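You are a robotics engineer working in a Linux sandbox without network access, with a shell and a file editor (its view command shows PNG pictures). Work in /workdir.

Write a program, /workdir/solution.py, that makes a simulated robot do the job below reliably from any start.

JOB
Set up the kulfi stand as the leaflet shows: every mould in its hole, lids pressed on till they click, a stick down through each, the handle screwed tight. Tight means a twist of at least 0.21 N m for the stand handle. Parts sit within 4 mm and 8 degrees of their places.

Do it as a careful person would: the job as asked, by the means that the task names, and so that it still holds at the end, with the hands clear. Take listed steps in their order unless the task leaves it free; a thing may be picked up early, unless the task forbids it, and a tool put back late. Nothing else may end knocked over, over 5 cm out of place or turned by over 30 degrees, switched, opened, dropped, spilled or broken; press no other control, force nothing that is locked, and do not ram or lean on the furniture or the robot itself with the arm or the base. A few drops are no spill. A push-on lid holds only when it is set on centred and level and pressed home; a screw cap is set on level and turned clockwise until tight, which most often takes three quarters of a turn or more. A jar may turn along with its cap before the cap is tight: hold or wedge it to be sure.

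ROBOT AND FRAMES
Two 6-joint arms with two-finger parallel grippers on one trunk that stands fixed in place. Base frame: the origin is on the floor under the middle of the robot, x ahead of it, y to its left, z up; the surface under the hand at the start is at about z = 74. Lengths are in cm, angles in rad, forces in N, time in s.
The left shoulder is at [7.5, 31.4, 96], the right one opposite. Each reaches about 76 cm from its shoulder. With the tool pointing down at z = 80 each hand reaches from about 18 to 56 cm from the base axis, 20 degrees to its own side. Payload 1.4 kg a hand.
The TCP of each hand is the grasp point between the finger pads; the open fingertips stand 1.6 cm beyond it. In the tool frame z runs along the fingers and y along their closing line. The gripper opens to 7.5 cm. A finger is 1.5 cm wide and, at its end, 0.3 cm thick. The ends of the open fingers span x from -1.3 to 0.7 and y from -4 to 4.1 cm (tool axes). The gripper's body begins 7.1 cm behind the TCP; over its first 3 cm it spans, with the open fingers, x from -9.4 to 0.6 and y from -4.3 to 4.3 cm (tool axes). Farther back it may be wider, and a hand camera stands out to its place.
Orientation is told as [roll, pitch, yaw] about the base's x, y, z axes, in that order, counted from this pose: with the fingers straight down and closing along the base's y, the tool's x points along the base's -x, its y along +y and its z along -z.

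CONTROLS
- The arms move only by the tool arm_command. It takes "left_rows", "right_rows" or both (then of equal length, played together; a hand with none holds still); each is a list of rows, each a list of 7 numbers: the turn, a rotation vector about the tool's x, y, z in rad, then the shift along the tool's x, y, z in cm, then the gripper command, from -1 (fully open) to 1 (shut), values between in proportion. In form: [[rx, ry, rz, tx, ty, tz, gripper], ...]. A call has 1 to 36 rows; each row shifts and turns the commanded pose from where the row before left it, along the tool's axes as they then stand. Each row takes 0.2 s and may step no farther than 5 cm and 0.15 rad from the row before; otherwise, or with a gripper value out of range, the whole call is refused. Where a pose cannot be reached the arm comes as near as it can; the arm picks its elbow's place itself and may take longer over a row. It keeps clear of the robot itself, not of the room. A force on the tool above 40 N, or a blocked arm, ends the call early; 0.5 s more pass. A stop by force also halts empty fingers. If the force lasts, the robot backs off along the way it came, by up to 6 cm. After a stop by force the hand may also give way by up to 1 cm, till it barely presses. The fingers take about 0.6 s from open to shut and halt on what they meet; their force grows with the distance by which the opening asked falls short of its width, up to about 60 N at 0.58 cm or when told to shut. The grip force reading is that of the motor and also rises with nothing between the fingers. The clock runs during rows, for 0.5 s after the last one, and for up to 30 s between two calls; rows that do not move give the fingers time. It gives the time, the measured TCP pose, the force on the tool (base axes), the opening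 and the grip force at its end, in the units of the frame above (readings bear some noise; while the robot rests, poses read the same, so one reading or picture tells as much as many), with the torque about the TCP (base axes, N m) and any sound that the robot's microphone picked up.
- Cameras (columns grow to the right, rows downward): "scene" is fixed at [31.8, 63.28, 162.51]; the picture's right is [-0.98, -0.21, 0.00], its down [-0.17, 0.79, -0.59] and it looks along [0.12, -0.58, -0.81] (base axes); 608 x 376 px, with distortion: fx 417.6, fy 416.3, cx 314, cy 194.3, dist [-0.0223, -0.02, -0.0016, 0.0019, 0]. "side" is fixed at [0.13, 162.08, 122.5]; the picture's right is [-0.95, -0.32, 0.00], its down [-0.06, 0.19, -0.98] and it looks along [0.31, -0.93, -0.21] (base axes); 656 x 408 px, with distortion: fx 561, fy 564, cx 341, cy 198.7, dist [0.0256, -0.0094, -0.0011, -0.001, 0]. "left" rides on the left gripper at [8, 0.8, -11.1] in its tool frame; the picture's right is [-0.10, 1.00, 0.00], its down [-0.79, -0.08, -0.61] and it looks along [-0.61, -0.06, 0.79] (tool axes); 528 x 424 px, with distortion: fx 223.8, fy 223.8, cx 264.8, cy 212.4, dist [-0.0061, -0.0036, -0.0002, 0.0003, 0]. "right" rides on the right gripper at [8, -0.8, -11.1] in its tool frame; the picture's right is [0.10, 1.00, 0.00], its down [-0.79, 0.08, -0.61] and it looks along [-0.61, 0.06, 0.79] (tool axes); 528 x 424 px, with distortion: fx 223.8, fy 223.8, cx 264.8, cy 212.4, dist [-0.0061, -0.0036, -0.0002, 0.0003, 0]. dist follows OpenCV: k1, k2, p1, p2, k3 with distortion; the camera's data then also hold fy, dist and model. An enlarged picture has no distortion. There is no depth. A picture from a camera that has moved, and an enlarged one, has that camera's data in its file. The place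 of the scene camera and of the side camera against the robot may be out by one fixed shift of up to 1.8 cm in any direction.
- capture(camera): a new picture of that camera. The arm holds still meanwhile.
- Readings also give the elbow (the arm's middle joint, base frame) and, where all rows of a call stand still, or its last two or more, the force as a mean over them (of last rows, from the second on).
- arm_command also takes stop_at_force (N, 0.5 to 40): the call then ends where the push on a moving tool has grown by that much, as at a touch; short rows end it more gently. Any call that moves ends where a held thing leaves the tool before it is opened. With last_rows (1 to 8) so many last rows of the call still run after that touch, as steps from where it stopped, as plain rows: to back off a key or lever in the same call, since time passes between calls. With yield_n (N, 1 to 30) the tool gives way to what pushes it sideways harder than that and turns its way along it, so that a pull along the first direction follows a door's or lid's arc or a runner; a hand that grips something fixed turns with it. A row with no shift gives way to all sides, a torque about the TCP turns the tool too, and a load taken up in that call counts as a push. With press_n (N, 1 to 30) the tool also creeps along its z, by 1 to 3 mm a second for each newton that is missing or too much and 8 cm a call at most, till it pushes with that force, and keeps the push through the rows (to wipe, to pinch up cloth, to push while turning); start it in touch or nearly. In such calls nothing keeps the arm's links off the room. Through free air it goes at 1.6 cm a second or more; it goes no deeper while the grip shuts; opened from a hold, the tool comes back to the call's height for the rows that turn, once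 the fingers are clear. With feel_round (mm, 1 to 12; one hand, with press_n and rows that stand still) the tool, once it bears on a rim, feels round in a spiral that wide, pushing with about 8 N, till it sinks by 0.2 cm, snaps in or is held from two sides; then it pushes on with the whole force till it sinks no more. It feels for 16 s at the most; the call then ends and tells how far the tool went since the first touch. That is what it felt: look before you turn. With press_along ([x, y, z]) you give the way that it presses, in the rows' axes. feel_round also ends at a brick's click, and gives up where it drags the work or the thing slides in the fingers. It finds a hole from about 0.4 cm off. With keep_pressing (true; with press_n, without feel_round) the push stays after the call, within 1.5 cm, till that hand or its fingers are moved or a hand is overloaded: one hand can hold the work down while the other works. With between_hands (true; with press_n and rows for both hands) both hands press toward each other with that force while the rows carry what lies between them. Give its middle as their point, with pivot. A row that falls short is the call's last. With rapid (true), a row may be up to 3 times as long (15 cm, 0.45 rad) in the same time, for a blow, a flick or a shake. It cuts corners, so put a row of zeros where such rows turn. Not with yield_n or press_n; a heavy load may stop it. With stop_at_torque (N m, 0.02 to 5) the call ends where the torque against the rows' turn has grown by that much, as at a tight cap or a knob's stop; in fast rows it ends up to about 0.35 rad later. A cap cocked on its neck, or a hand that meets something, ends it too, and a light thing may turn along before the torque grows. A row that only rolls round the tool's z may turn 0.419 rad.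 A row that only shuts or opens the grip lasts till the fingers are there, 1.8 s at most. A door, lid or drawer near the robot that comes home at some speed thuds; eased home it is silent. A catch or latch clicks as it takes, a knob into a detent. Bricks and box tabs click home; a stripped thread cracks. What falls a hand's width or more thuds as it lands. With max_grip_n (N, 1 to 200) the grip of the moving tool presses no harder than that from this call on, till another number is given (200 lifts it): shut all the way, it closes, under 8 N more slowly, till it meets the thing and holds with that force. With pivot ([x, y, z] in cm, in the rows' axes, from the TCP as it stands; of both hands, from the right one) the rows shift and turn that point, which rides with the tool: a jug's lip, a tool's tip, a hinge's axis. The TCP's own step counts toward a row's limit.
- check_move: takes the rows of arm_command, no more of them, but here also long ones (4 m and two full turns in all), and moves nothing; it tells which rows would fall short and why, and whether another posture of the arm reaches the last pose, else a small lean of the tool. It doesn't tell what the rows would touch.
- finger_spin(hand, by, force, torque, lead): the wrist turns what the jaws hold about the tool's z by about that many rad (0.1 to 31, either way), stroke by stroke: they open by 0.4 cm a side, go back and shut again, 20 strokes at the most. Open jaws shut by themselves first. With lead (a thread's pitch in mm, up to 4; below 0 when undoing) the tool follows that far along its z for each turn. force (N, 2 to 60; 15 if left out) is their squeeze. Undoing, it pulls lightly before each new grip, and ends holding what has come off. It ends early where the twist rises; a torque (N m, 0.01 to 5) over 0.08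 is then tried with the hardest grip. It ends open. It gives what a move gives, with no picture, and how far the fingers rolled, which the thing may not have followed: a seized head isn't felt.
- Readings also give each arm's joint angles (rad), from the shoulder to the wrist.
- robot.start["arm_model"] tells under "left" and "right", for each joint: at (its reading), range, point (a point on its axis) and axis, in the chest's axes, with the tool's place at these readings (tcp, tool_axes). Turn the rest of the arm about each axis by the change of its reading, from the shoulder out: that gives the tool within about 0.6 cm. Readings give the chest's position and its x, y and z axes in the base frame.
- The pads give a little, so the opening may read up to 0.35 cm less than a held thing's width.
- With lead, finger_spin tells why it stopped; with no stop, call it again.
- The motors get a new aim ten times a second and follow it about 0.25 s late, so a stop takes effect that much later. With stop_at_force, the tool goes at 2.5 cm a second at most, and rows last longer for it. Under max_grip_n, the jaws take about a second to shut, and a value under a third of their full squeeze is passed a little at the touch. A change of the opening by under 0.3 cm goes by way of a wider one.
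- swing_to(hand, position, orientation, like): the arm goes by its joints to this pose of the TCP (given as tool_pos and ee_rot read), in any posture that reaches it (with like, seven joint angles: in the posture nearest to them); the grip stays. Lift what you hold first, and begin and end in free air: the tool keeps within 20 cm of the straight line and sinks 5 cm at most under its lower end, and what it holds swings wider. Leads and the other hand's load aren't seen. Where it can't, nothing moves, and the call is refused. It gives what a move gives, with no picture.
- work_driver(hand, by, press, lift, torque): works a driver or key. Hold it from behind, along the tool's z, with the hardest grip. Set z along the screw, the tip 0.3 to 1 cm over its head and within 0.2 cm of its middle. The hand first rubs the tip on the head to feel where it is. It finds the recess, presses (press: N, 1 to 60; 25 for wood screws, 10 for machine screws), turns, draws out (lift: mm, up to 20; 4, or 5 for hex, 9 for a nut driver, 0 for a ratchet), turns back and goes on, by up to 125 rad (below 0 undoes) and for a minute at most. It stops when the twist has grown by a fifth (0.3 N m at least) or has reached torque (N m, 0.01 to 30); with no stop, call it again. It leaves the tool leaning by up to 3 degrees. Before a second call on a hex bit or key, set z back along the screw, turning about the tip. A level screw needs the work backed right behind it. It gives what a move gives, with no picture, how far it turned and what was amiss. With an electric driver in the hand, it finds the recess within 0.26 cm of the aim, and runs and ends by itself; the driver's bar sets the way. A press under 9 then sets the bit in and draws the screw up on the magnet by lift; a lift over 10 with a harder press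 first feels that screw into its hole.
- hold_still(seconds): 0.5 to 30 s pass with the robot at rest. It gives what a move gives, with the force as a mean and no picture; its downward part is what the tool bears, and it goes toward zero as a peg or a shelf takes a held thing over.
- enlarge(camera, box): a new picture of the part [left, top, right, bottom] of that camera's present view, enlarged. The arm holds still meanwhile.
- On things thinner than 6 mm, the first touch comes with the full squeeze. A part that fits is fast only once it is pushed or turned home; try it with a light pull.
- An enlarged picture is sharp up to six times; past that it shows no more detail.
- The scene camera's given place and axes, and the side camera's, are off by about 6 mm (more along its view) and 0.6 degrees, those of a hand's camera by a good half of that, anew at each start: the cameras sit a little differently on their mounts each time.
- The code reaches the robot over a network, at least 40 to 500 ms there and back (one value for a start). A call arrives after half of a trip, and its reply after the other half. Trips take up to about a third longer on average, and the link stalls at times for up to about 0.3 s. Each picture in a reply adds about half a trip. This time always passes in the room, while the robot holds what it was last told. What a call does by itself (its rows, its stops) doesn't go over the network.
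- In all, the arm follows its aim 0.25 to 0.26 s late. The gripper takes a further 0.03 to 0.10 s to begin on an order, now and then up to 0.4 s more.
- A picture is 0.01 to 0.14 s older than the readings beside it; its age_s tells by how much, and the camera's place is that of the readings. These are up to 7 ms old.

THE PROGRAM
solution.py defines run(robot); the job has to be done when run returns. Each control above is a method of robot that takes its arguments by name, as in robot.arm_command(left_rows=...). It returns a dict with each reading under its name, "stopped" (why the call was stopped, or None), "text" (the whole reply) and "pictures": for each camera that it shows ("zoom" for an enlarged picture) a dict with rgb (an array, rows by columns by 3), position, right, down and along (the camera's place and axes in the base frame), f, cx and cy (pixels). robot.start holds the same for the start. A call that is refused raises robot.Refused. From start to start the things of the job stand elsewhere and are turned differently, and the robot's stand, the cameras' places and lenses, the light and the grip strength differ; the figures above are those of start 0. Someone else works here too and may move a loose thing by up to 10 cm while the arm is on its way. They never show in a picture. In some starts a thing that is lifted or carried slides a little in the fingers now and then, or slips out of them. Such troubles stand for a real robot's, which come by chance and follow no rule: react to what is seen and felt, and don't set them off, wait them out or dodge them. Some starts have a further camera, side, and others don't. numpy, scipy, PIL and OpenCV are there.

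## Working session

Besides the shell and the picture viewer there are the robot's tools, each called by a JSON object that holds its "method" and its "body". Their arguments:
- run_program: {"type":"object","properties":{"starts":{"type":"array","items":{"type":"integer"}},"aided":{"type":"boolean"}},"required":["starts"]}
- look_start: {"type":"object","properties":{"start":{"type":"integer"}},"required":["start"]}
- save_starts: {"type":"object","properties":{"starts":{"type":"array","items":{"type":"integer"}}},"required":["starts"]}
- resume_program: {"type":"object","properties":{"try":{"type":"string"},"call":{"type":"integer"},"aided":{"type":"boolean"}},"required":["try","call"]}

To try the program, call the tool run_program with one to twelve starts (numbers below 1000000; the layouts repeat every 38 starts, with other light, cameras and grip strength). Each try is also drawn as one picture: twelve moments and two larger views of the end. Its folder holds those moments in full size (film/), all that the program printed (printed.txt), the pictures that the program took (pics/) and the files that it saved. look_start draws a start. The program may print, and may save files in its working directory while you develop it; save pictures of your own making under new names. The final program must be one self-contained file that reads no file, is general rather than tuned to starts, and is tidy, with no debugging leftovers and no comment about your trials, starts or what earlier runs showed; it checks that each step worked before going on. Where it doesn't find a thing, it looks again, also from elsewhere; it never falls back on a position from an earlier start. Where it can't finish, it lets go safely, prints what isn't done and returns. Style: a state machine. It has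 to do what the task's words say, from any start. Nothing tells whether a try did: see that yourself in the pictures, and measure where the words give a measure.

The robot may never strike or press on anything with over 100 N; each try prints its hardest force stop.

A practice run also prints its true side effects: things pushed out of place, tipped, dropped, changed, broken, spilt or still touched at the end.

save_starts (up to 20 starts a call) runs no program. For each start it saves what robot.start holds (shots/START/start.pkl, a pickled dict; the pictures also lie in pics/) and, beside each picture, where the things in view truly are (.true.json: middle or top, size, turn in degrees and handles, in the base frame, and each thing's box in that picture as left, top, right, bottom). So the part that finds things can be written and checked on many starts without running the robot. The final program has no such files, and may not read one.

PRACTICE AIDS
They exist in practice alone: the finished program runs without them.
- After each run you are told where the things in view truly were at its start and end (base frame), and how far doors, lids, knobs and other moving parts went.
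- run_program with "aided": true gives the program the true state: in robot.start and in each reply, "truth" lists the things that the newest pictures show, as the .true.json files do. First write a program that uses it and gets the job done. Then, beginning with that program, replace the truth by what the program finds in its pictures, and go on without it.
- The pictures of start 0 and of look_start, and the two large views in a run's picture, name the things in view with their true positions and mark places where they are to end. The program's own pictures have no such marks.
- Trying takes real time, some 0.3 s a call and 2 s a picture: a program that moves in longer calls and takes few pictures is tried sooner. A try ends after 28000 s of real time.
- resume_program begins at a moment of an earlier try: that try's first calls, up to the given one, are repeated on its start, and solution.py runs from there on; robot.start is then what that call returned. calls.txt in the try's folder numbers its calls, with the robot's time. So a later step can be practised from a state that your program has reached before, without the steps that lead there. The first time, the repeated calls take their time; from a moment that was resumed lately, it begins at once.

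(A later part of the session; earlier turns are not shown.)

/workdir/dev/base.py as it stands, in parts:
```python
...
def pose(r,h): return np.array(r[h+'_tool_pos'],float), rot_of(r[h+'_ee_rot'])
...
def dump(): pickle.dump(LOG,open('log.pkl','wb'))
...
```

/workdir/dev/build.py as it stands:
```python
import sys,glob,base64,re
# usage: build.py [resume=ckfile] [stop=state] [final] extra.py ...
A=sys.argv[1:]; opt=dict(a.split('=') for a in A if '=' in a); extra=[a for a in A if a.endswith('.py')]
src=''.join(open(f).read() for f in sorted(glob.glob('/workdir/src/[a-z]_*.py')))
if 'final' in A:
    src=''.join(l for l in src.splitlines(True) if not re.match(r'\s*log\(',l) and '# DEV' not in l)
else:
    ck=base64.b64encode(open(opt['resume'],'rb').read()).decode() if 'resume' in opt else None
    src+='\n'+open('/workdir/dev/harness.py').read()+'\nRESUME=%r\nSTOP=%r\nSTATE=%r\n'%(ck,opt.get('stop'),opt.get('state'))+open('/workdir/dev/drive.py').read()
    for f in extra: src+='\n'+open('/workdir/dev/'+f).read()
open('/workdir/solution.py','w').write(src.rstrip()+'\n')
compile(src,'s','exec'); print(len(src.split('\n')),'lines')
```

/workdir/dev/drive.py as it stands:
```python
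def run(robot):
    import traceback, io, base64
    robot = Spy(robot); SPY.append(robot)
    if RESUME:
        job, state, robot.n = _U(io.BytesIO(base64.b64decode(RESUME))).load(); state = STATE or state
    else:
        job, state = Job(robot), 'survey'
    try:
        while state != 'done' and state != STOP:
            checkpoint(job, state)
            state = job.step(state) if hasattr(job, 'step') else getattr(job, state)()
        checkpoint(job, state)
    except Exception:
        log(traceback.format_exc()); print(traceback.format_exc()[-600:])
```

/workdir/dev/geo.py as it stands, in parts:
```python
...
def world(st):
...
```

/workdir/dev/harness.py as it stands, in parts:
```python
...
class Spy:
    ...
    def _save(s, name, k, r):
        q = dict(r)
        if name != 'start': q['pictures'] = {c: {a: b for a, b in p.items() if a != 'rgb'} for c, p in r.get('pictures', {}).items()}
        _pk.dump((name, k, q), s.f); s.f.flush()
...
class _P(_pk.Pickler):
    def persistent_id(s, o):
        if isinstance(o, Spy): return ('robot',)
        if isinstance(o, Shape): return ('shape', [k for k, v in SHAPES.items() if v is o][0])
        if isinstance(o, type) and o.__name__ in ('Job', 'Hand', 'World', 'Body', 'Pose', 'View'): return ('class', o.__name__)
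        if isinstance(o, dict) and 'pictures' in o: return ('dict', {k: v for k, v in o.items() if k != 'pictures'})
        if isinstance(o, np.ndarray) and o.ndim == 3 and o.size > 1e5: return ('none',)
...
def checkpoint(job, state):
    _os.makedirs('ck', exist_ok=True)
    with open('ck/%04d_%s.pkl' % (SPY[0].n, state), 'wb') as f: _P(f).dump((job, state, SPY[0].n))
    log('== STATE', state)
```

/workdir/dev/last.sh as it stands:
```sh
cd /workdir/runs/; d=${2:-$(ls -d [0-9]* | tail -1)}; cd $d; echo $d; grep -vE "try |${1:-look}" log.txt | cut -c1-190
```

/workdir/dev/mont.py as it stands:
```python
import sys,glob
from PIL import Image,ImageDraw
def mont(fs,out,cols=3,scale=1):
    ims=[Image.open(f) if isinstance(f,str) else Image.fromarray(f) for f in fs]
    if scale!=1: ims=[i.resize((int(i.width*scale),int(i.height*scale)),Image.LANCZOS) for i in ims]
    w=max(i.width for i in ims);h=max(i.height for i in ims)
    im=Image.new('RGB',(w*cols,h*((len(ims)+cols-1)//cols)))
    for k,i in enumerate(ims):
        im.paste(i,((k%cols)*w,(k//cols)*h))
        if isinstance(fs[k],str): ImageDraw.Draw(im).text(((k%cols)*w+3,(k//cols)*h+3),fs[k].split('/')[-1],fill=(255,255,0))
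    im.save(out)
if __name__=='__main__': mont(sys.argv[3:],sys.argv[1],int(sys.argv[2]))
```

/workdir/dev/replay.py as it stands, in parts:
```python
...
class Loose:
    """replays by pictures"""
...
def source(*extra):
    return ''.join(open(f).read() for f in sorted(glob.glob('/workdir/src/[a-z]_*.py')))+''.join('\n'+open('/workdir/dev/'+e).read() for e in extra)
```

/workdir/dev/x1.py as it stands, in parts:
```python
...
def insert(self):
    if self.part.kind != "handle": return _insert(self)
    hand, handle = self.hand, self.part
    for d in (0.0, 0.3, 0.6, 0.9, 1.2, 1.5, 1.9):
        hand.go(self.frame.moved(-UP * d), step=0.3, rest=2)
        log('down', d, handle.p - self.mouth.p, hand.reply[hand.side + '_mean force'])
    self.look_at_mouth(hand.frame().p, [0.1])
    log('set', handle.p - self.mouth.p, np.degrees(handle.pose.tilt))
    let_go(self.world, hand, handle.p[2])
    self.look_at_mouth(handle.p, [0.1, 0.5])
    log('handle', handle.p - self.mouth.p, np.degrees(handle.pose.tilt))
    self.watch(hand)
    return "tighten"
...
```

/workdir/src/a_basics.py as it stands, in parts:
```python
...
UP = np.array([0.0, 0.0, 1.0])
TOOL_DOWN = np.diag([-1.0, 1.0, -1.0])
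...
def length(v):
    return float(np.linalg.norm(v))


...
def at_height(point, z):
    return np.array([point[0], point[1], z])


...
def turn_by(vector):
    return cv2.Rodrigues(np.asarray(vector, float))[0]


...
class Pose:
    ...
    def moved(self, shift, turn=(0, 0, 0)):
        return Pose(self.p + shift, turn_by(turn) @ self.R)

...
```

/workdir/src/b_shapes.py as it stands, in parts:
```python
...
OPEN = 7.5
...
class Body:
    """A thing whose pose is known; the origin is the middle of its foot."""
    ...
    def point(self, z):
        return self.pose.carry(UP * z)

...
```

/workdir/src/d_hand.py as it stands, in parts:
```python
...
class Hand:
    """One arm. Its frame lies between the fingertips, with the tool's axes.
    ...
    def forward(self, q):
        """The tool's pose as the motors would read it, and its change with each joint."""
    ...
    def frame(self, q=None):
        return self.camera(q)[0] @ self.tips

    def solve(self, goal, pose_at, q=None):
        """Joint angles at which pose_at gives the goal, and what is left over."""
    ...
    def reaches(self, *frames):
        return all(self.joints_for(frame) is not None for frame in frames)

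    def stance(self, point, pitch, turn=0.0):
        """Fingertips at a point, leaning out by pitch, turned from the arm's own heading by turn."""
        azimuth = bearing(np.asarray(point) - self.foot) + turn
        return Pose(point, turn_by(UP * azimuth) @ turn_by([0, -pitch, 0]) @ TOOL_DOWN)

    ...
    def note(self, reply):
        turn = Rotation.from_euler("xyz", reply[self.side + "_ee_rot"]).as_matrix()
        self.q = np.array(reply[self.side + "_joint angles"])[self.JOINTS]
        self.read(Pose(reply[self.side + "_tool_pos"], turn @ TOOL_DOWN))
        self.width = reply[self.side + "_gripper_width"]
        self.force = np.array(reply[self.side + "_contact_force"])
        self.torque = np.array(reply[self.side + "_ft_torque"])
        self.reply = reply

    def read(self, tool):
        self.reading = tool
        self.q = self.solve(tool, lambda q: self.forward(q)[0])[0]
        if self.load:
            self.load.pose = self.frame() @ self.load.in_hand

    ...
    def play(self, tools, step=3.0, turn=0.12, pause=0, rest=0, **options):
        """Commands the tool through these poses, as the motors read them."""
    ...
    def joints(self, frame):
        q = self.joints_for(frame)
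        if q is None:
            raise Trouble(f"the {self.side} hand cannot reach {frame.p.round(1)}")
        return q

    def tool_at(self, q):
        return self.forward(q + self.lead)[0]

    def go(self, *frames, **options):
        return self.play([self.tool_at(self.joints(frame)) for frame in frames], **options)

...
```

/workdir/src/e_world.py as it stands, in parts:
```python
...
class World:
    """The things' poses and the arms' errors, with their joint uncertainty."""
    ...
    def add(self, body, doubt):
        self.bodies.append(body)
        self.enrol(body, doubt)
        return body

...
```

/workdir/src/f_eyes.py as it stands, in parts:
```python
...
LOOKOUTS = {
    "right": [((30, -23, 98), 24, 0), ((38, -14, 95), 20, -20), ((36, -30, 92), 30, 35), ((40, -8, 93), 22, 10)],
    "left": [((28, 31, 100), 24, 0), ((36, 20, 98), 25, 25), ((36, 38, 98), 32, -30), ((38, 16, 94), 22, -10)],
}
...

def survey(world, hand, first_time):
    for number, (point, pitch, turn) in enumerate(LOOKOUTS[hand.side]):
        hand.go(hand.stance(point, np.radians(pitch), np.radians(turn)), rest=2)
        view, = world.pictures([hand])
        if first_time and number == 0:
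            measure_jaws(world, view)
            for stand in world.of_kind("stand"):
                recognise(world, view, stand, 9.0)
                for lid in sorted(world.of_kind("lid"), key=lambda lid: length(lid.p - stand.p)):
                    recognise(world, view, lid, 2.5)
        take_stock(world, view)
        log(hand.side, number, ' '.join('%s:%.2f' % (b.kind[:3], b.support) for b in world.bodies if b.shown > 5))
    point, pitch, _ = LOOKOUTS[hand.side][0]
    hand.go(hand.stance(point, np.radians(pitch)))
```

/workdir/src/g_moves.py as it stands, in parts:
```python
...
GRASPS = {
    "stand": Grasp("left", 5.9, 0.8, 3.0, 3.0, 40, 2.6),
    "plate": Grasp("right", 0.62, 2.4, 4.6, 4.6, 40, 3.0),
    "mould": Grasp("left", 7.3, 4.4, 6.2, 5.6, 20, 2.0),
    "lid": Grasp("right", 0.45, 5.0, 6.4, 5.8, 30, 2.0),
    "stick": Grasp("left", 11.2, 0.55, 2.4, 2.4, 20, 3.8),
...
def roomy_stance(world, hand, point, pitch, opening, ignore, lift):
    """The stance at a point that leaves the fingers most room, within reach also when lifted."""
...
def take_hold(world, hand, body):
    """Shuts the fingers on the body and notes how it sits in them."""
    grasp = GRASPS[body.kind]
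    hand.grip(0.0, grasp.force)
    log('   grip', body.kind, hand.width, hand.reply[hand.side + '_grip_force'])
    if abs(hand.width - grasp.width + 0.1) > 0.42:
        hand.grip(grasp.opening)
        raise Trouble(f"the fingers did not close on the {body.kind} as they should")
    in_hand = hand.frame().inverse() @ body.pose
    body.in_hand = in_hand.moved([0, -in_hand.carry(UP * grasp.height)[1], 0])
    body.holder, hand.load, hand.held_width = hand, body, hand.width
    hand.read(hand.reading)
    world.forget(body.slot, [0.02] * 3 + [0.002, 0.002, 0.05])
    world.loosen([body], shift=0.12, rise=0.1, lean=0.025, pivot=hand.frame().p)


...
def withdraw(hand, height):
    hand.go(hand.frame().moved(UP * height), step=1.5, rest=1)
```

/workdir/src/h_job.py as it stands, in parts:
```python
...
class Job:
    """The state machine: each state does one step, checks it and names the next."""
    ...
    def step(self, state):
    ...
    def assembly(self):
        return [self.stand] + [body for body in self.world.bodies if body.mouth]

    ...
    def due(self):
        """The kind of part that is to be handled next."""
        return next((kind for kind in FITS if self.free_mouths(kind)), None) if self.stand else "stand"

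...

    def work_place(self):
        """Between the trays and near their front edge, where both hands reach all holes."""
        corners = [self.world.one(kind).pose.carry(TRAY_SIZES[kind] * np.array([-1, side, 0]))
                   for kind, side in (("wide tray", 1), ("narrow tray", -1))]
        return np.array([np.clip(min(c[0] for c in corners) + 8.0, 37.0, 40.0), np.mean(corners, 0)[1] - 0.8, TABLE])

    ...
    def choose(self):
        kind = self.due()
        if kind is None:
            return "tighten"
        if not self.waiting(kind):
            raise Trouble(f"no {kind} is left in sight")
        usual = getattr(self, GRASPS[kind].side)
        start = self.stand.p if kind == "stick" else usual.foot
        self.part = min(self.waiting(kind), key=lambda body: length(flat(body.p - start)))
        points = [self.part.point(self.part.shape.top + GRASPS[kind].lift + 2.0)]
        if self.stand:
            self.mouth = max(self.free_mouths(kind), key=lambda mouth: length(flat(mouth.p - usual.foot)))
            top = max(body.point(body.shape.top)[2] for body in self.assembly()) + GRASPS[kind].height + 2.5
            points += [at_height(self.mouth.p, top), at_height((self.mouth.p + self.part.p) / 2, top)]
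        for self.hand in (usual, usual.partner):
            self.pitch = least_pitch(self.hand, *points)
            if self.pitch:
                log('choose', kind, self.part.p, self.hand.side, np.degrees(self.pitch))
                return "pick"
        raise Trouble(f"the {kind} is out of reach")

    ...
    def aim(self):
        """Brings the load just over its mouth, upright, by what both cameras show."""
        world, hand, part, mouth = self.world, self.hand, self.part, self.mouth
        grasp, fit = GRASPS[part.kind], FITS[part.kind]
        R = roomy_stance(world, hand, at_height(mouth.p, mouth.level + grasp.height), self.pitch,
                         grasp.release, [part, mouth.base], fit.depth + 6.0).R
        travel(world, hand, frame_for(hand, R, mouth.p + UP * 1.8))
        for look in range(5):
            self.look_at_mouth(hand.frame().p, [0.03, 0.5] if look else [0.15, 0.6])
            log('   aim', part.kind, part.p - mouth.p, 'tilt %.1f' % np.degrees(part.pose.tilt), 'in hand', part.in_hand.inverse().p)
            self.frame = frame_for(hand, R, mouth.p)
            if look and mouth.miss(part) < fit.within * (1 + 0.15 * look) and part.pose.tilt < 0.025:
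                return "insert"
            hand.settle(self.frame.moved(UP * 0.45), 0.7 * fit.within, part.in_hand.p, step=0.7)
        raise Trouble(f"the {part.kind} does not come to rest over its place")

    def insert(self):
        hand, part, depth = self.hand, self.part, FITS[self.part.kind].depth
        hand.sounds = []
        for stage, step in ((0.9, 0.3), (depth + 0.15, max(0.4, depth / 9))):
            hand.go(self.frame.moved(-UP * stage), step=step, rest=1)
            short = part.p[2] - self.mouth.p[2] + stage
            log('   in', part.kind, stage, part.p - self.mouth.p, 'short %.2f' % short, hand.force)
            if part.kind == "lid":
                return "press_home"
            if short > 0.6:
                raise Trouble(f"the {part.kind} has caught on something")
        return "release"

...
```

```bash
cd /workdir && sed -i "s/('Job', 'Hand', 'World', 'Body', 'Pose', 'View'): return ('class'/('Job', 'Hand', 'World', 'Body', 'Pose', 'View', 'Mouth'): return ('class'/" dev/harness.py && bash dev/last.sh "xxx" 018_start12 | sed -n '14,48p' | cut -c1-150; bash dev/last.sh "xxx" 018_start5 | grep settle; cat dev/t2.py; ls shots | wc -l
```

```text
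  13   22.8 left 1 lid:0.83 lid:0.81 pla:0.91 wid:0.95 sta:0.73 han:0.70 nar:0.91 mou:0.77 mou:0.68 mou:0.68 mou:0.77 mou:0.72 mou:0.78 sti:0.74 sti:0
  15   25.6 left 2 lid:0.71 lid:0.68 pla:0.59 wid:0.93 sta:0.43 han:0.56 nar:0.92 mou:0.71 mou:0.71 mou:0.63 mou:0.77 mou:0.65 mou:0.70 sti:0.73 sti:0
  17   28.5 left 3 lid:0.58 lid:0.73 lid:0.53 lid:0.82 lid:0.77 lid:0.85 pla:0.66 wid:0.92 sta:0.73 han:0.63 nar:0.93 mou:0.66 mou:0.72 mou:0.71 sti:0
  18   30.8 == STATE choose
  18   30.8 choose stand [51.55  4.6  73.97] left 20.0
  18   30.8 == STATE pick
  20   34.0    look ['left'] stand -0.04 lid:0.85 lid:0.85 pla:0.90 wid:0.93 sta:-0.04 han:0.66
  20   34.0 TROUBLE pick the stand is not where it should be
  20   34.0 == STATE recover
  23   37.6 == STATE choose
  23   37.6 choose stand [43.05  8.02 74.  ] left 14.0
  23   37.6 == STATE pick
  25   40.0    look ['left'] stand 0.50 lid:0.81 lid:0.80 lid:0.72 pla:0.88 wid:0.88 nar:0.79 sta:0.50
  26   42.9      settle [-0.04  0.15 -0.21] [0. 0. 0. 0. 0. 0.]
  27   44.2      settle [-0.02 -0.01 -0.12] [-3.73  2.65  4.47 -3.55 -3.97 -4.48]
  28   46.0    grip stand 0.74 48.8
  29   47.2 == STATE set_down_stand
  31   48.8    look ['left'] stand 0.81 lid:0.59 lid:0.75 lid:0.83 lid:0.77 pla:0.92 wid:0.90 nar:0.84 sta:0.81
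  35   53.8    look ['left'] stand 0.89 lid:0.83 lid:0.80 lid:0.71 pla:0.97 wid:0.91 han:0.38 sta:0.89
  35   53.8 stand [37.42  5.55 73.99] [37.84  5.18 74.  ]
  35   53.8 == STATE choose
  35   53.8 choose plate [ 51.82 -28.59  75.22] right 14.0
  35   53.8 Traceback (most recent call last):
  File "solution.py", line 1395, in run
    checkpoint(job, state)
    ~~~~~~~~~~^^^^^^^^^^^^
  File "solution.py", line 1380, in checkpoint
    with open('ck/%04d_%s.pkl' % (SPY[0].n, state), 'wb') as f: _P(f).dump((job, state, SPY[0].n))
                                                                ~~~~~~~~~~^^^^^^^^^^^^^^^^^^^^^^^^
_pickle.PicklingError: Can't pickle <class '<run_path>.Mouth'>: import of module '<run_path>' failed

  21   36.2      settle [ 0.13  0.25 -0.25] [0. 0. 0. 0. 0. 0.]
  22   37.5      settle [-0.13 -0.13 -0.09] [-5.81  6.34 -1.07 -2.25 -0.45 -2.87]
  23   39.0      settle [0.02 0.09 0.13] [-1.98  8.41 -1.2  -1.29 -0.23 -3.17]
import sys,json; sys.path.insert(0,'/workdir/dev')
from replay import *
from mont import mont
exec(source('harness.py'))
V=len(sys.argv)>2
def log(*a):
    if V or not str(a[0]).startswith('   t'): print(*a)
s=int(sys.argv[1]); robot=Loose(f'/workdir/runs/010_start{s}')
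R, L = Hand(robot, 'right'), Hand(robot, 'left'); R.partner, L.partner = L, R
W=World([R,L]); out=[]; t0=time.time()
for h in (R,L): survey(W,h,True)
T=json.load(open(f'/workdir/shots/{s}/pics/000_scene.true.json'))['things']
E=[]
for t in T:
    k={'kulfi stand':'stand','holder plate':'plate','kulfi mould':'mould','bamboo stick':'stick','mould lid':'lid'}[t['name']]
    P=np.array([b.point(t['size'][2]/2) for b in W.of_kind(k)]).reshape(-1,3); d=P-t['centre']
    E.append(d[np.linalg.norm(d,axis=1).argmin()] if len(d) else [9,9,9])
E=np.array(E); print('mean',E.mean(0),'max dev',np.abs(E-E.mean(0)).max(0),[len(W.of_kind(k)) for k in TRAITS],W.one('handle').p,time.time()-t0)
38
```

```bash
cd /workdir && cat > dev/mock.py <<'E'
# offline kinematic mock: real survey replay, then a perfect robot and blind vision
import sys,json,os,pickle; sys.path.insert(0,'/workdir/dev')
from replay import *
os.makedirs('/tmp/mock',exist_ok=True); os.chdir('/tmp/mock')
A=sys.argv[1:]; s=int(A[0]); V='v' in A
exec(source('harness.py',*[a for a in A if a.endswith('.py')]))
def log(*a):
    if V and 'settle' not in str(a[0]) and 'look' not in str(a[0]): print('%4d %5.0f'%(M.n,M.t),*a)
class Mock:
    n=0;t=0;pics=0
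    class Refused(Exception): pass
    def reply(s,text=''):
        r={'stopped':None,'text':text,'time':s.t}
        for h in (job.left,job.right):
            p=s.cmd[h.side]; q=np.zeros(7); q[Hand.JOINTS]=h.solve(p,lambda q:h.forward(q)[0])[0]
            r.update({h.side+'_tool_pos':p.p,h.side+'_ee_rot':Rotation.from_matrix(p.R@TOOL_DOWN.T).as_euler('xyz'),h.side+'_joint angles':q,h.side+'_gripper_width':s.w[h.side],h.side+'_contact_force':[0,0,0],h.side+'_mean force':[0,0,0],h.side+'_ft_torque':[0,0,0],h.side+'_grip_force':0})
        return r
    def arm_command(s,**k):
        s.n+=1; s.t+=0.65
        for side in ('left','right'):
            for row in k.get(side+'_rows',[]):
                assert length(row[3:6])<=5 and length(row[:3])<=0.15 or (length(row[:2])<1e-9 and abs(row[2])<0.419),row
                if job_state[0]!='press_home': s.cmd[side]=s.cmd[side]@Pose(row[3:6],turn_by(row[:3]))
                s.t+=0.2
                s.w[side]=GRASPS[job.part.kind].width-0.1 if row[6]==1 else (1-row[6])*OPEN/2
        return s.reply('heard: snap' if job_state[0]=='press_home' else '')
    def finger_spin(s,**k): s.n+=1; return s.reply('the twist reached')
    def capture(s,camera,box=None):
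        s.n+=1; s.pics+=1; h=getattr(job,camera); c=s.cmd[camera]@h.mount
        p=dict(s.start['pictures'][camera],position=c.p,right=c.R[:,0],down=c.R[:,1],along=c.R[:,2]); return {'pictures':{camera:p,'zoom':p}}
    enlarge=capture
M=Mock(); robot=Loose(f'/workdir/runs/010_start{s}'); M.start=robot.start
job=Job(robot); cache=f'/tmp/mock/{s}.pkl'
if os.path.exists(cache):
    B,E,T=pickle.load(open(cache,'rb'))
    for k,p,R in B: job.world.add(Body(k,Pose(p,R)),[0.1]*3+[0.01]*3)
    for h,e,t in zip(job.world.hands,E,T): h.errors=e; h.tips=Pose(*t)
else:
    job.survey(); pickle.dump(([(b.kind,b.p,b.pose.R) for b in job.world.bodies],[h.errors for h in job.world.hands],[(h.tips.p,h.tips.R) for h in job.world.hands]),open(cache,'wb'))
def fit(self,views,bodies=None,**k):
    for b in self.bodies: b.support,b.shown=0.9,50
World.fit=World.judge=fit
M.cmd={h.side:h.command for h in (job.left,job.right)}; M.w={'left':7.5,'right':7.5}; job.left.robot=job.right.robot=job.robot=M
SPY.append(M); M.truth=[]
state='choose'; job_state=[state]
while state!='done':
    job_state[0]=state; checkpoint(job,state); state=job.step(state)
print(s,'calls',M.n,'pics',M.pics,'time',round(M.t),'due',job.due())
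E
cat >> dev/x0.py <<'E'
Job.tighten = lambda self: "done"
E
export OMP_NUM_THREADS=1; python dev/mock.py 12 x0.py v 2>&1 | grep -v "STATE\|try\|   in\|  aim\|seated\|grip\|press" | cut -c1-120 | tail -28; for s in 0 5 21 30; do python dev/mock.py $s x0.py | tail -3; done;  python dev/mock.py 12 x1.py | tail -3
```

```text
  47    60 choose mould [35.98 24.28 75.2 ] left 14.0
  64    79 choose mould [36.  40.8 75.2] left 14.0
  81   100 choose mould [44.61 32.53 75.2 ] left 14.0
  98   119 choose mould [44.56 24.22 75.19] left 14.0
 115   138 choose mould [44.62 40.86 75.2 ] left 14.0
 132   157 choose lid [ 34.37 -26.91  75.2 ] right 20.0
 151   182 choose lid [ 34.54 -34.71  75.2 ] right 17.0
 171   208 choose lid [ 34.2  -19.09  75.2 ] right 14.0
 191   233 choose lid [ 34.02 -11.25  75.2 ] right 14.0
 210   255 choose lid [ 42.06 -11.08  75.2 ] right 14.0
 230   278 choose lid [ 50.11 -10.9   75.21] right 14.0
 249   301 choose stick [53.85 22.61 75.2 ] left 17.0
aim: the left hand cannot reach [43.2  2.3 85.7]
 255   311 TROUBLE aim the left hand cannot reach [43.2  2.3 85.7]
recover: the left hand cannot reach [53.8 22.7 97.1]
 255   311 TROUBLE recover the left hand cannot reach [53.8 22.7 97.1]
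recover: the left hand cannot reach [53.8 22.7 97.1]
 255   311 TROUBLE recover the left hand cannot reach [53.8 22.7 97.1]
recover: the left hand cannot reach [53.8 22.7 97.1]
 255   311 TROUBLE recover the left hand cannot reach [53.8 22.7 97.1]
recover: the left hand cannot reach [53.8 22.7 97.1]
 255   311 TROUBLE recover the left hand cannot reach [53.8 22.7 97.1]
recover: the left hand cannot reach [53.8 22.7 97.1]
 255   311 TROUBLE recover the left hand cannot reach [53.8 22.7 97.1]
recover: the left hand cannot reach [53.8 22.7 97.1]
 255   311 TROUBLE recover the left hand cannot reach [53.8 22.7 97.1]
not done: stick
12 calls 255 pics 95 time 311 due stick
aim: the right hand cannot reach [44.7  8.3 82.5]
not done: lid
0 calls 144 pics 53 time 176 due lid
aim: the left hand cannot reach [42.8  3.6 85.7]
not done: stick
5 calls 260 pics 95 time 312 due stick
aim: the right hand cannot reach [42.1  8.9 82.6]
not done: lid
21 calls 144 pics 53 time 173 due lid
12 calls 73 pics 31 time 72 due handleTraceback (most recent call last):
  File "/workdir/dev/mock.py", line 39, in <module>
    job.survey(); pickle.dump(([(b.kind,b.p,b.pose.R) for b in job.world.bodies],[h.errors for h in job.world.hands],[(h.tips.p,h.tips.R) for h in job.world.hands]),open(cache,'wb'))
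    ~~~~~~~~~~^^
  File "<string>", line 1194, in survey
  File "<string>", line 962, in survey
  File "<string>", line 624, in go
  File "<string>", line 617, in joints
Trouble: the left hand cannot reach [ 28.  31. 100.]
```

```bash
cd /workdir && cat > dev/sub.py <<'E'
def sub(f,a,b):
    f='/workdir/src/'+f if '/' not in f else f
    s=open(f).read(); assert s.count(a)==1,(f,a,s.count(a)); open(f,'w').write(s.replace(a,b))
def between(f,a,b,new):
    f='/workdir/src/'+f; s=open(f).read(); i=s.index(a); j=s.index(b,i) if b else len(s); open(f,'w').write(s[:i]+new+s[j:])
E
python - <<'E'
import sys; sys.path.insert(0,'dev')
from sub import *
sub('h_job.py','''            top = max(body.point(body.shape.top)[2] for body in self.assembly()) + GRASPS[kind].height + 2.5
            points += [at_height(self.mouth.p, top), at_height((self.mouth.p + self.part.p) / 2, top)]
''','''            points += [at_height(point, self.cruise()) for point in (self.mouth.p, (self.mouth.p + self.part.p) / 2)]
''')
sub('h_job.py','''    def work_place(self):''','''    def cruise(self):
        """How high the fingertips must be to bring the present part over the stand."""
        return max(body.point(body.shape.top)[2] for body in self.assembly()) + GRASPS[self.part.kind].height + 2.2

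    def work_place(self):''')
sub('h_job.py','''        R = roomy_stance(world, hand, at_height(mouth.p, mouth.level + grasp.height), self.pitch,
                         grasp.release, [part, mouth.base], fit.depth + 6.0).R
''','''        seated = at_height(mouth.p, mouth.level + grasp.height)
        R = roomy_stance(world, hand, seated, self.pitch, grasp.release, [part, mouth.base], self.cruise() - seated[2]).R
''')
sub('g_moves.py','''    hand.go(hand.frame().moved(UP * height), step=1.5, rest=1)
''','''    """Straight up, by this height or as far as the arm goes."""
    frames = [hand.frame().moved(UP * height * share) for share in (1.0, 0.8, 0.6, 0.4, 0.2)]
    hand.go(*[frame for frame in frames if hand.reaches(frame)][:1], step=1.5, rest=1)
''')
sub('f_eyes.py','''        hand.go(hand.stance(point, np.radians(pitch), np.radians(turn)), rest=2)
''','''        go_near(hand, point, pitch, turn)
''')
sub('f_eyes.py','''    point, pitch, _ = LOOKOUTS[hand.side][0]
    hand.go(hand.stance(point, np.radians(pitch)))
''','''    go_near(hand, *LOOKOUTS[hand.side][0])
''')
sub('f_eyes.py','''def survey(world''','''def go_near(hand, point, pitch, turn):
    """Goes to a lookout, or a little nearer or farther if the arm has no room for it."""
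    frames = [hand.stance(np.add(point, [out, 0, 0]), np.radians(pitch), np.radians(turn)) for out in (0, 2, -2, 4, -4)]
    hand.go(next(filter(hand.reaches, frames), frames[0]), step=4.0, turn=0.14, rest=2)


def survey(world''')
E
export OMP_NUM_THREADS=1; for s in 12 0 5 21 30; do python dev/mock.py $s x0.py | tail -3; done; python dev/build.py x1.py
```

```text
12 calls 372 pics 143 time 449 due None
0 calls 370 pics 143 time 445 due None
5 calls 370 pics 143 time 441 due None
21 calls 372 pics 143 time 446 due None
30 calls 370 pics 143 time 441 due None
1448 lines
```

{"method": "run_program", "body": {"starts": [12,5], "aided": true}}

```text
start 12: the program ran to its end; ended at 331 s after 141 calls; force stops 0; side effects: kulfi handle is still touched; picture: runs/019_start12/film.png
truly, at the start (base frame, cm): kulfi stand middle [52.2, 4.2, 78.1], turned -90.0 degrees; holder plate middle [52.5, -28.9, 76.0], turned -75.0 degrees; kulfi mould middle [36.5, 40.2, 79.6], turned -90.0 degrees; kulfi mould middle [36.5, 32.0, 79.6], turned -90.0 degrees; kulfi mould middle [36.5, 23.8, 79.6], turned -90.0 degrees; kulfi mould middle [45.0, 40.2, 79.6], turned -90.0 degrees; kulfi mould middle [45.0, 32.0, 79.6], turned -90.0 degrees; kulfi mould middle [45.0, 23.8, 79.6], turned -90.0 degrees; bamboo stick middle [54.3, 42.2, 81.7], turned -90.0 degrees; bamboo stick middle [54.7, 38.0, 81.7], turned -90.0 degrees; bamboo stick middle [54.5, 34.0, 81.7], turned -90.0 degrees; bamboo stick middle [54.5, 30.0, 81.7], turned -90.0 degrees; bamboo stick middle [54.3, 26.0, 81.7], turned -90.0 degrees; bamboo stick middle [54.3, 22.2, 81.7], turned -90.0 degrees; mould lid middle [34.6, -11.6, 76.2], turned -89.0 degrees; mould lid middle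 [34.7, -19.4, 76.2], turned -89.0 degrees
truly, at the end (base frame, cm): kulfi stand middle [38.8, 4.9, 78.1], turned -91.0 degrees; holder plate middle [38.8, 4.9, 80.0], turned -23.0 degrees; kulfi mould middle [36.5, 40.2, 79.6], turned -90.0 degrees; kulfi mould middle [36.5, 32.0, 79.6], turned -90.0 degrees; kulfi mould middle [36.5, 23.8, 79.6], turned -90.0 degrees; kulfi mould middle [45.0, 40.2, 79.6], turned -90.0 degrees; kulfi mould middle [45.0, 32.0, 79.6], turned -90.0 degrees; kulfi mould middle [45.0, 23.8, 79.6], turned -90.0 degrees; bamboo stick middle [54.3, 42.2, 81.7], turned -90.0 degrees; bamboo stick middle [54.7, 38.0, 81.7], turned -90.0 degrees; bamboo stick middle [54.5, 34.0, 81.7], turned -90.0 degrees; bamboo stick middle [54.5, 30.0, 81.7], turned -90.0 degrees; bamboo stick middle [54.3, 26.0, 81.7], turned -90.0 degrees; bamboo stick middle [54.3, 22.2, 81.7], turned -90.0 degrees; mould lid middle [34.6, -11.6, 76.2], turned -89.0 degrees; mould lid middle [34.7, -19.4, 76.2], turned -89.0 degrees
pick: the stand is not where it should be
aim: the plate slipped out of the right hand

start 5: the program ran to its end; ended at 418 s after 119 calls; force stops 0; side effects: none; picture: runs/019_start5/film.png
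truly, at the start (base frame, cm): kulfi stand middle [47.2, 7.3, 78.1], turned -84.0 degrees; holder plate middle [51.8, -27.6, 76.0], turned -78.0 degrees; kulfi mould middle [34.9, 40.7, 79.6], turned -92.0 degrees; kulfi mould middle [34.6, 32.5, 79.6], turned -92.0 degrees; kulfi mould middle [34.2, 24.3, 79.6], turned -92.0 degrees; kulfi mould middle [43.4, 40.3, 79.6], turned -92.0 degrees; kulfi mould middle [43.1, 32.1, 79.6], turned -92.0 degrees; kulfi mould middle [42.7, 23.9, 79.6], turned -92.0 degrees; bamboo stick middle [52.8, 41.9, 81.7], turned -92.0 degrees; bamboo stick middle [52.9, 37.7, 81.7], turned -92.0 degrees; bamboo stick middle [52.7, 33.7, 81.7], turned -92.0 degrees; bamboo stick middle [52.5, 29.7, 81.7], turned -92.0 degrees; bamboo stick middle [52.1, 25.7, 81.7], turned -92.0 degrees; bamboo stick middle [52.0, 21.9, 81.7], turned -92.0 degrees; mould lid middle [35.0, -9.2, 76.2], turned -92.0 degrees; mould lid middle [34.7, -17.0, 76.2], turned -92.0 degrees
truly, at the end (base frame, cm): kulfi stand middle [37.3, 6.4, 78.1], turned -84.0 degrees; holder plate middle [37.4, 6.3, 80.0], turned -32.0 degrees; kulfi mould middle [34.9, 40.7, 79.6], turned -92.0 degrees; kulfi mould middle [34.6, 32.5, 79.6], turned -92.0 degrees; kulfi mould middle [34.2, 24.3, 79.6], turned -92.0 degrees; kulfi mould middle [43.4, 40.3, 79.6], turned -92.0 degrees; kulfi mould middle [43.1, 32.1, 79.6], turned -92.0 degrees; kulfi mould middle [42.7, 23.9, 79.6], turned -92.0 degrees; bamboo stick middle [52.8, 41.9, 81.7], turned -92.0 degrees; bamboo stick middle [52.9, 37.7, 81.7], turned -92.0 degrees; bamboo stick middle [52.7, 33.7, 81.7], turned -92.0 degrees; bamboo stick middle [52.5, 29.7, 81.7], turned -92.0 degrees; bamboo stick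 middle [52.1, 25.7, 81.7], turned -92.0 degrees; bamboo stick middle [52.0, 21.9, 81.7], turned -92.0 degrees; mould lid middle [35.0, -9.2, 76.2], turned -92.0 degrees; mould lid middle [34.7, -17.0, 76.2], turned -92.0 degrees
pick: the stand is not where it should be
```

```bash
cd /workdir; sed -i 's/cut -c1-190/cut -c1-${W:-190}/' dev/last.sh; W=420 bash dev/last.sh "look|STATE" 019_start12 | sed -n '18,200p'
```

```text
  23   33.5 choose stand [59.59  4.5  74.  ] left 35.0
  26   39.3      settle [ 0.1   0.15 -0.21] [0. 0. 0. 0. 0. 0.]
  27   40.9      settle [-0.07  0.1  -0.15] [-4.6   5.77 -3.26 -0.94 -4.99  0.76]
  28   42.7    grip stand 0.74 50.6
  35   51.9 stand [37.45  5.53 74.  ] [37.85  5.17 74.  ]
  35   51.9 choose plate [ 51.84 -28.46  75.22] right 14.0
  39   59.9      settle [-0.12 -0.01 -0.23] [0. 0. 0. 0. 0. 0.]
  40   61.7    grip plate 2.3 34.8
  42   65.0    [arm_command] stopped=stopped in row 7 (right hand): the held thing left the tool; the commanded pose is now the measured one ['stopped in row 7 (right hand): the held thing left the tool; the commanded pose is now the measured one']
  42   65.0    SLIP plate [ 47.01 -18.53  85.69] 0.0 2.3
  42   65.0 TROUBLE aim the plate slipped out of the right hand
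  45   68.4 choose plate [ 50.83 -27.89  75.2 ] right 14.0
  48   74.6      settle [ 0.   -0.16 -0.12] [0. 0. 0. 0. 0. 0.]
  49   76.0      settle [-0.09  0.1  -0.06] [-3.94  6.43 -6.94  5.57 -1.93 -5.02]
  50   77.4      settle [0.02 0.   0.19] [-3.92  4.28  0.03  0.06 -7.11 -3.28]
  51   79.2    grip plate 2.26 36.2
  55   83.8    aim plate [-0.25 -0.38  0.99] tilt 1.3 in hand [-0.08  0.07  0.42]
  56   85.9      settle [0.23 0.27 0.33] [-3.92  4.28  0.03  0.06 -7.11 -3.28]
  57   87.8      settle [0.06 0.02 0.29] [ -3.27  -5.13   4.48 -14.23  -5.98  -4.37]
  58   89.6      settle [-0.05  0.01  0.21] [-3.01 -8.15 -2.03 -7.01 -3.01 -2.23]
  59   91.4      settle [0.1  0.09 0.03] [ -3.26 -11.41  -4.71  -1.05  -6.85  -6.35]
  61   91.4    aim plate [-0.21 -0.04  0.41] tilt 0.3 in hand [-0.08  0.07  0.42]
  62   93.6      settle [ 0.02 -0.1  -0.09] [ -3.33 -11.99  -4.55  -5.94  -4.66   0.31]
  63   95.4      settle [-0.09  0.03 -0.13] [ -5.6  -10.16  -4.47  -4.54  -7.69  -6.18]
  64   97.2      settle [0.05 0.08 0.24] [-3.81 -7.04 -5.   -4.1  -6.22  1.71]
  65   99.0      settle [ 0.01 -0.05 -0.03] [ -0.72 -12.11  -5.66  -4.45  -0.25  -3.34]
  67   99.0    aim plate [-0.01  0.01  0.46] tilt 0.3 in hand [-0.08  0.07  0.42]
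  68  101.2    in plate 0.9 [-0.02 -0.09 -0.79] short 0.11 [-2.1 -1.5 -2.1]
  69  103.2    in plate 3.149999999999999 [ 0.06 -0.05 -2.85] short 0.30 [-0.2 -0.1 -2.2]
  73  105.8 seated plate [ 0.11 -0.12  0.12] miss 0.16 tilt 0.0
  73  105.8 choose handle [ 57.27 -10.77  75.17] right 23.0
  76  111.8      settle [ 0.05 -0.05  0.04] [0. 0. 0. 0. 0. 0.]
  77  113.6    grip handle 2.81 35.6
  81  118.1    aim handle [-0.04 -0.62  1.21] tilt 1.8 in hand [-0.06 -0.04  7.98]
  82  120.2      settle [0.11 0.33 0.16] [0. 0. 0. 0. 0. 0.]
  83  122.0      settle [ 0.13 -0.05 -0.02] [ 0.02 -0.69 -3.13 -6.07 -5.06  1.99]
  84  123.7      settle [-0.09 -0.12 -0.03] [ -1.26  -5.57   6.46 -15.98  -2.77   0.01]
  85  125.5      settle [0.02 0.01 0.08] [ -2.11  -6.43   8.22 -12.96  -3.54   0.89]
  87  125.5    aim handle [-0.13  0.04  0.37] tilt 0.1 in hand [-0.06 -0.05  7.99]
  88  127.8      settle [0.06 0.04 0.08] [ -2.11  -6.43   8.22 -12.96  -3.54   0.89]
  89  129.7      settle [-0.04 -0.05 -0.11] [ -2.7   -8.12   8.4  -14.63  -5.85  -5.72]
  90  131.4      settle [-0.05 -0.03  0.03] [-3.09 -1.01  0.32 -6.94 -6.5  -6.13]
  91  133.2      settle [0.16 0.08 0.05] [-2.52 -1.02 -1.4  -3.57 -5.96 -5.55]
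  93  133.2    aim handle [-0.14 -0.17  0.4 ] tilt 0.3 in hand [-0.07 -0.05  7.99]
  94  135.6      settle [-0.08 -0.11 -0.01] [-2.79 -1.5  -1.33 -8.59 -4.12 -5.55]
  95  137.3      settle [-0.03  0.05  0.29] [-4.66 -3.    0.92 -6.53 -7.12 -5.56]
  96  139.1      settle [ 0.01 -0.05 -0.19] [-2.27 -5.21 -6.99  2.09 -4.3  -3.45]
  97  140.9      settle [0.09 0.08 0.09] [-4.06 -4.53 -0.77 -4.09 -5.46 -1.55]
  99  140.9    aim handle [-0.08 -0.13  0.37] tilt 0.3 in hand [-0.07 -0.06  8.  ]
 100  143.2      settle [-0.12 -0.01 -0.01] [-4.81 -5.49 -1.85 -6.3  -7.07 -3.97]
 101  145.0      settle [ 0.09 -0.04 -0.09] [-3.15 -3.01 -6.21  0.02 -6.62 -1.82]
 102  146.7      settle [-0.03  0.02  0.06] [-4.17 -3.41 -1.73 -5.66 -5.11 -2.82]
 104  146.7    aim handle [ 0.02 -0.05  0.38] tilt 0.1 in hand [-0.07 -0.05  7.99]
 105  148.6 down 0.0 [0.05 0.   0.08] [-0.08, 0.39, 0.54]
 106  149.9 down 0.3 [ 0.05 -0.09 -0.24] [-1.55, -1.55, -0.66]
 107  151.3 down 0.6 [ 0.09 -0.08 -0.59] [1.06, 1.05, 0.09]
 108  152.7 down 0.9 [ 0.12 -0.1  -0.61] [2.68, 3.8, 2.77]
 109  153.9 down 1.2 [ 0.12 -0.07 -0.62] [2.51, 3.2, 5.17]
 110  155.3 down 1.5 [ 0.13 -0.04 -0.65] [0.7, 1.24, 4.64]
 111  156.7 down 1.9 [ 0.16  0.03 -0.69] [-0.29, -0.37, 5.32]
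 113  156.7 set [ 0.08 -0.16 -0.6 ] 0.41008944733230873
 117  159.9 handle [ 0.08 -0.16 -0.57] 0.24300677137301796
 122  168.1      settle [ 0.3  -0.08  0.38] [0. 0. 0. 0. 0. 0.]
 123  169.5      settle [-0.01 -0.06  0.06] [ -3.67  -0.46 -16.09   5.33  -1.88  -2.27]
 126  171.3      settle [-0.11  0.07 -0.18] [ -3.67  -0.46 -16.09   5.33  -1.88  -2.27]
 127  172.7      settle [ 0.08 -0.03  0.09] [-4.52  0.15 -9.06  3.11 -5.97 -7.51]
 128  174.1      settle [-0.01 -0.03  0.12] [-4.82 -2.71 -8.6   0.08 -5.23 -8.22]
 129  175.5      settle [-0.04 -0.01 -0.02] [ -2.97  -4.04 -11.37   2.75  -1.63  -3.78]
 130  211.9    [finger_spin] stopped=the arm has no room for the strokes ['fingers rolled: 1.798', 'strokes: 5', 'stopped: the arm has no room for the strokes']
 130  211.9 [ 5.3 -3.5  0.4] [-0.03  0.12  0.31] 2.77 [ 0.77  0.41  1.6   1.09  1.55 -2.03]
 132  211.9 spun [ 0.06 -0.14 -0.59] 0.26068865222935916 hand [-0.9  -0.25 -0.18] [('kulfi stand', -91.0, [38.5, 4.9, 78.1]), ('holder plate', -23.0, [38.5, 4.9, 80.0])]
 133  277.7    [finger_spin] stopped=None ['fingers rolled: 0.052', 'strokes: 3']
 133  277.7 [-1.   0.4  0.3] [0.03 0.   0.18] 7.49 [ 0.78  0.44  1.61  1.08  1.56 -2.03]
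 135  277.7 spun [ 0.08 -0.1  -0.63] 0.46680454253981485 hand [-0.99 -0.3  -1.42] [('kulfi stand', -91.0, [38.5, 4.9, 78.1]), ('holder plate', -23.0, [38.5, 4.9, 80.0])]
 136  327.8    [finger_spin] stopped=the grip shut on nothing ['fingers rolled: 0.0', 'strokes: 0', 'stopped: the grip shut on nothing']
 136  327.8 [-1.4 -0.2 -1.1] [-0.01 -0.01 -0.01] 0.0 [ 0.79  0.46  1.63  1.07  1.56 -2.02]
 138  327.8 spun [ 0.11 -0.16 -0.58] 0.20455870632815482 hand [-2.16 -0.44 -2.61] [('kulfi stand', -91.0, [38.8, 4.9, 78.1]), ('holder plate', -23.0, [38.8, 4.9, 80.0])]
 139  330.6    [finger_spin] stopped=the jaws are shut, and hold nothing ['fingers rolled: 0.0', 'strokes: 0', 'stopped: the jaws are shut, and hold nothing']
 139  330.6 [0.1 0.  0.6] [-0.01  0.    0.03] 0.0 [ 0.79  0.46  1.63  1.07  1.56 -2.02]
 141  330.6 spun [ 0.11 -0.15 -0.59] 0.21436408462190693 hand [-2.15 -0.44 -2.61] [('kulfi stand', -91.0, [38.8, 4.9, 78.1]), ('holder plate', -23.0, [38.8, 4.9, 80.0])]
```

```bash
cd /workdir/runs/019_start12 && W=330 bash ../../dev/last.sh "look|STATE|settle" 019_start5 | sed -n '/TROUBLE/,$p' | grep -v " in \| aim "; python ../../dev/mont.py /tmp/m.png 1 ov/0117.jpg ov/0125.jpg ov/0132.jpg
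```

```text
  20   29.7 TROUBLE pick the stand is not where it should be
  23   33.6 choose stand [53.87  8.84 74.  ] left 17.0
  29   44.6    grip stand 0.75 47.8
  36   53.6 stand [37.21  7.11 73.99] [37.66  6.8  74.  ]
  36   53.6 choose plate [ 52.15 -27.18  75.22] right 14.0
  41   63.9    grip plate 2.33 34.3
  62   89.0 seated plate [ 0.06 -0.08  0.13] miss 0.10 tilt 0.1
  62   89.0 choose handle [58.6  -9.87 75.19] right 29.000000000000004
  66   97.2    grip handle 2.8 35.2
  83  118.1 down 0.0 [ 0.03 -0.04  0.02] [-0.89, 0.09, -0.83]
  84  119.5 down 0.3 [ 0.06  0.01 -0.06] [0.41, 0.73, 0.92]
  85  120.9 down 0.6 [ 0.08 -0.03 -0.34] [-0.69, 0.35, -0.21]
  86  122.3 down 0.9 [ 0.09  0.06 -0.56] [1.44, 1.66, 1.08]
  87  123.7 down 1.2 [ 0.11  0.06 -0.57] [2.31, 3.15, 3.69]
  88  125.0 down 1.5 [ 0.13  0.09 -0.58] [1.52, 2.7, 6.05]
  89  126.4 down 1.9 [ 0.1   0.12 -0.62] [2.28, 2.95, 7.81]
  91  126.4 set [ 0.02 -0.01 -0.57] 0.2912317467171872
  95  129.9 handle [ 0.03 -0.03 -0.54] 0.13094234504187335
 108  206.9    [finger_spin] stopped=None ['fingers rolled: 1.78', 'strokes: 4']
 108  206.9 [ 1.1  1.6 -0.3] [ 0.01 -0.03  0.01] 7.5 [ 0.74  0.4   1.69  1.06  1.54 -2.05]
 110  206.9 spun [ 0.05  0.05 -0.63] 0.6676039521654332 hand [-0.22 -0.16 -1.79] [('kulfi stand', -84.0, [37.3, 6.6, 78.1]), ('holder plate', -32.0, [37.3, 6.6, 80.0])]
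 111  283.8    [finger_spin] stopped=None ['fingers rolled: 0.052', 'strokes: 3']
 111  283.8 [-0.4  0.   0.2] [ 0.05 -0.02  0.  ] 7.5 [ 0.74  0.41  1.71  1.02  1.54 -2.05]
 113  283.8 spun [ 0.05  0.05 -0.64] 0.9786710217037432 hand [-0.52 -0.08 -2.76] [('kulfi stand', -84.0, [37.3, 6.5, 78.1]), ('holder plate', -32.0, [37.3, 6.5, 80.0])]
 114  350.9    [finger_spin] stopped=None ['fingers rolled: 0.052', 'strokes: 3']
 114  350.9 [ 0.1  0.2 -0.3] [-0.05  0.02  0.01] 7.5 [ 0.75  0.44  1.72  0.98  1.54 -1.87]
 116  350.9 spun [ 0.01 -0.02 -0.6 ] 0.1956760971087691 hand [-0.7  -0.14 -4.08] [('kulfi stand', -84.0, [37.3, 6.5, 78.1]), ('holder plate', -32.0, [37.3, 6.5, 80.0])]
 117  417.4    [finger_spin] stopped=None ['fingers rolled: 0.052', 'strokes: 3']
 117  417.4 [ 1.2 -1.2  0.5] [ 0.02  0.04 -0.02] 7.47 [ 0.76  0.45  1.78  0.92  1.54 -2.05]
 119  417.4 spun [ 0.01 -0.03 -0.58] 0.25194531210341736 hand [-0.93 -0.14 -5.62] [('kulfi stand', -84.0, [37.3, 6.4, 78.1]), ('holder plate', -32.0, [37.4, 6.3, 80.0])]
```

View /tmp/m.png

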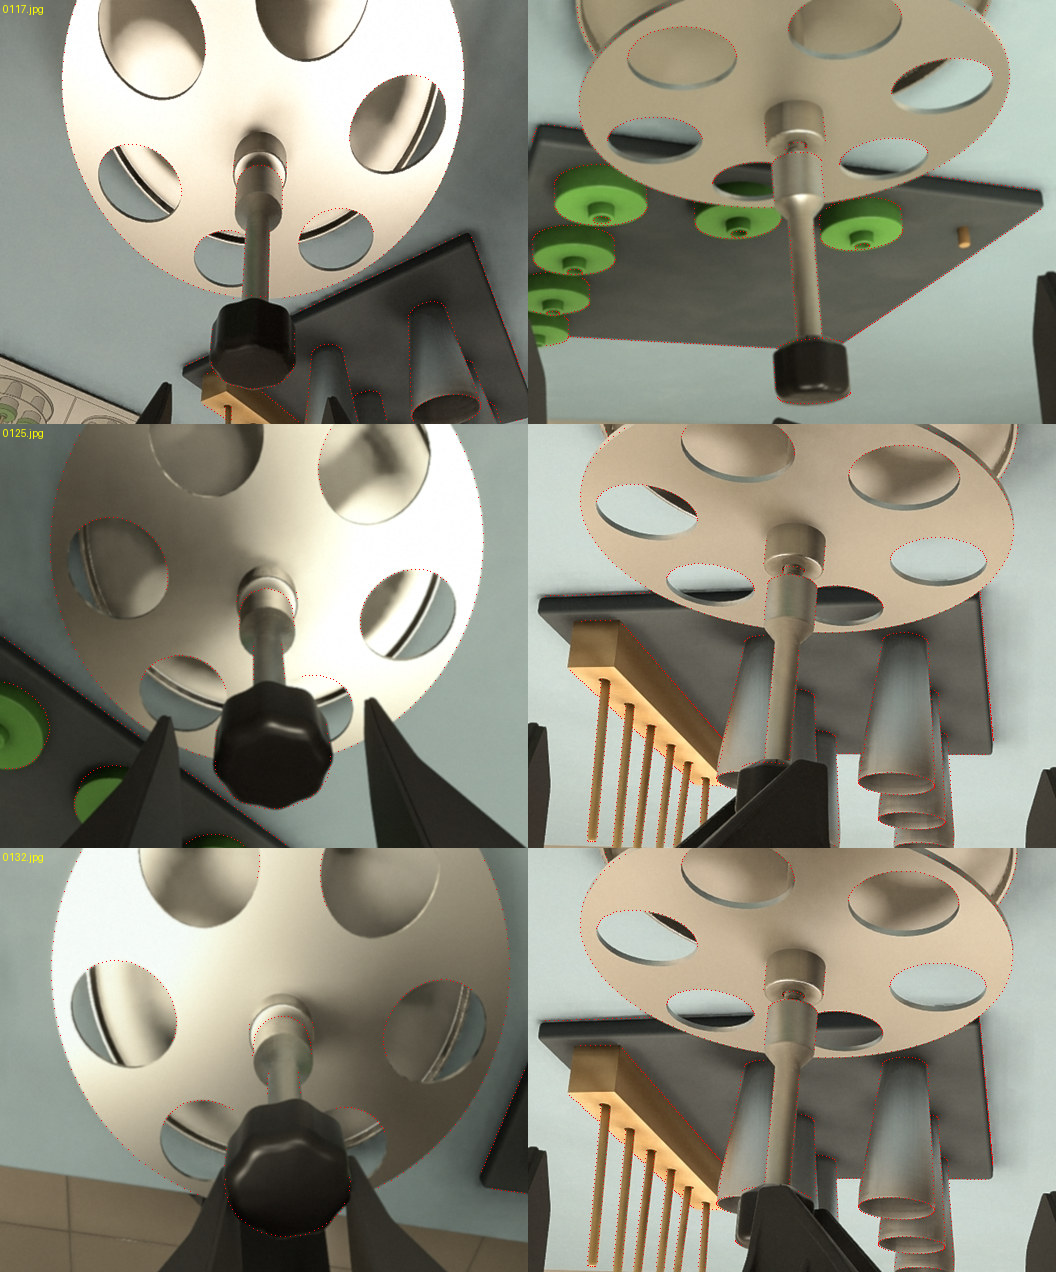

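```bash
cd /workdir && cat > dev/x2.py <<'E'
def survey_(self):
    rng = np.random.default_rng(1)
    for hand, p0 in ((self.left, (40, 8, 92)), (self.right, (40, 3, 92))):
        if hand is self.right: self.left.go(self.left.stance((30, 31, 98), 0.4))
        for mode in ("plain", "half", "slowup", "kick"):
            for trial in range(5):
                frame = hand.stance(np.add(p0, rng.uniform(-2, 2, 3)), 0.3)
                hand.lead = np.zeros(6)
                hand.go(frame.moved(UP * 1.5 + rng.uniform(-.3, .3, 3)), rest=1)
                q = hand.joints(frame); t0 = SPY[0].t; out = []
                way = np.sign(np.linalg.solve(hand.forward(q)[1], np.r_[UP, 0, 0, 0]) + 0.002)
                last = hand.q.copy(); side = -way
                for it in range(5):
                    if mode == "slowup": hand.play([hand.tool_at(q + 0.012 * way * k) for k in (1, 1, 0.7, 0.45, 0.2, 0)], step=1.0)
                    else: hand.play([hand.tool_at(q)], step=0.5 if it == 0 else 1.0)
                    miss = frame.p - hand.frame().p; out.append('%.2f/%.2f' % (length(miss[:2]), miss[2]))
                    e = q - hand.q
                    if mode == "kick":
                        moved = hand.q - last; side = np.where(np.abs(moved) > 0.0005, np.sign(moved), side); last = hand.q.copy()
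                        turn = (np.abs(e) > 0.0008) & (np.sign(e) != side)
                        hand.lead = hand.lead + e + turn * np.sign(e) * 0.003; side = np.where(turn, np.sign(e), side)
                    else: hand.lead = hand.lead + e * (0.6 if mode == "half" else 1)
                hand.go(frame.moved(-UP * 0.6), step=0.2); m = frame.p - UP * 0.6 - hand.frame().p
                log(hand.side, mode, *out, 'down %.2f/%.2f' % (length(m[:2]), m[2]), 't %.1f' % (SPY[0].t - t0))
    return "done"
Job.survey = survey_
E
python dev/build.py x2.py
```

```text
1437 lines
```

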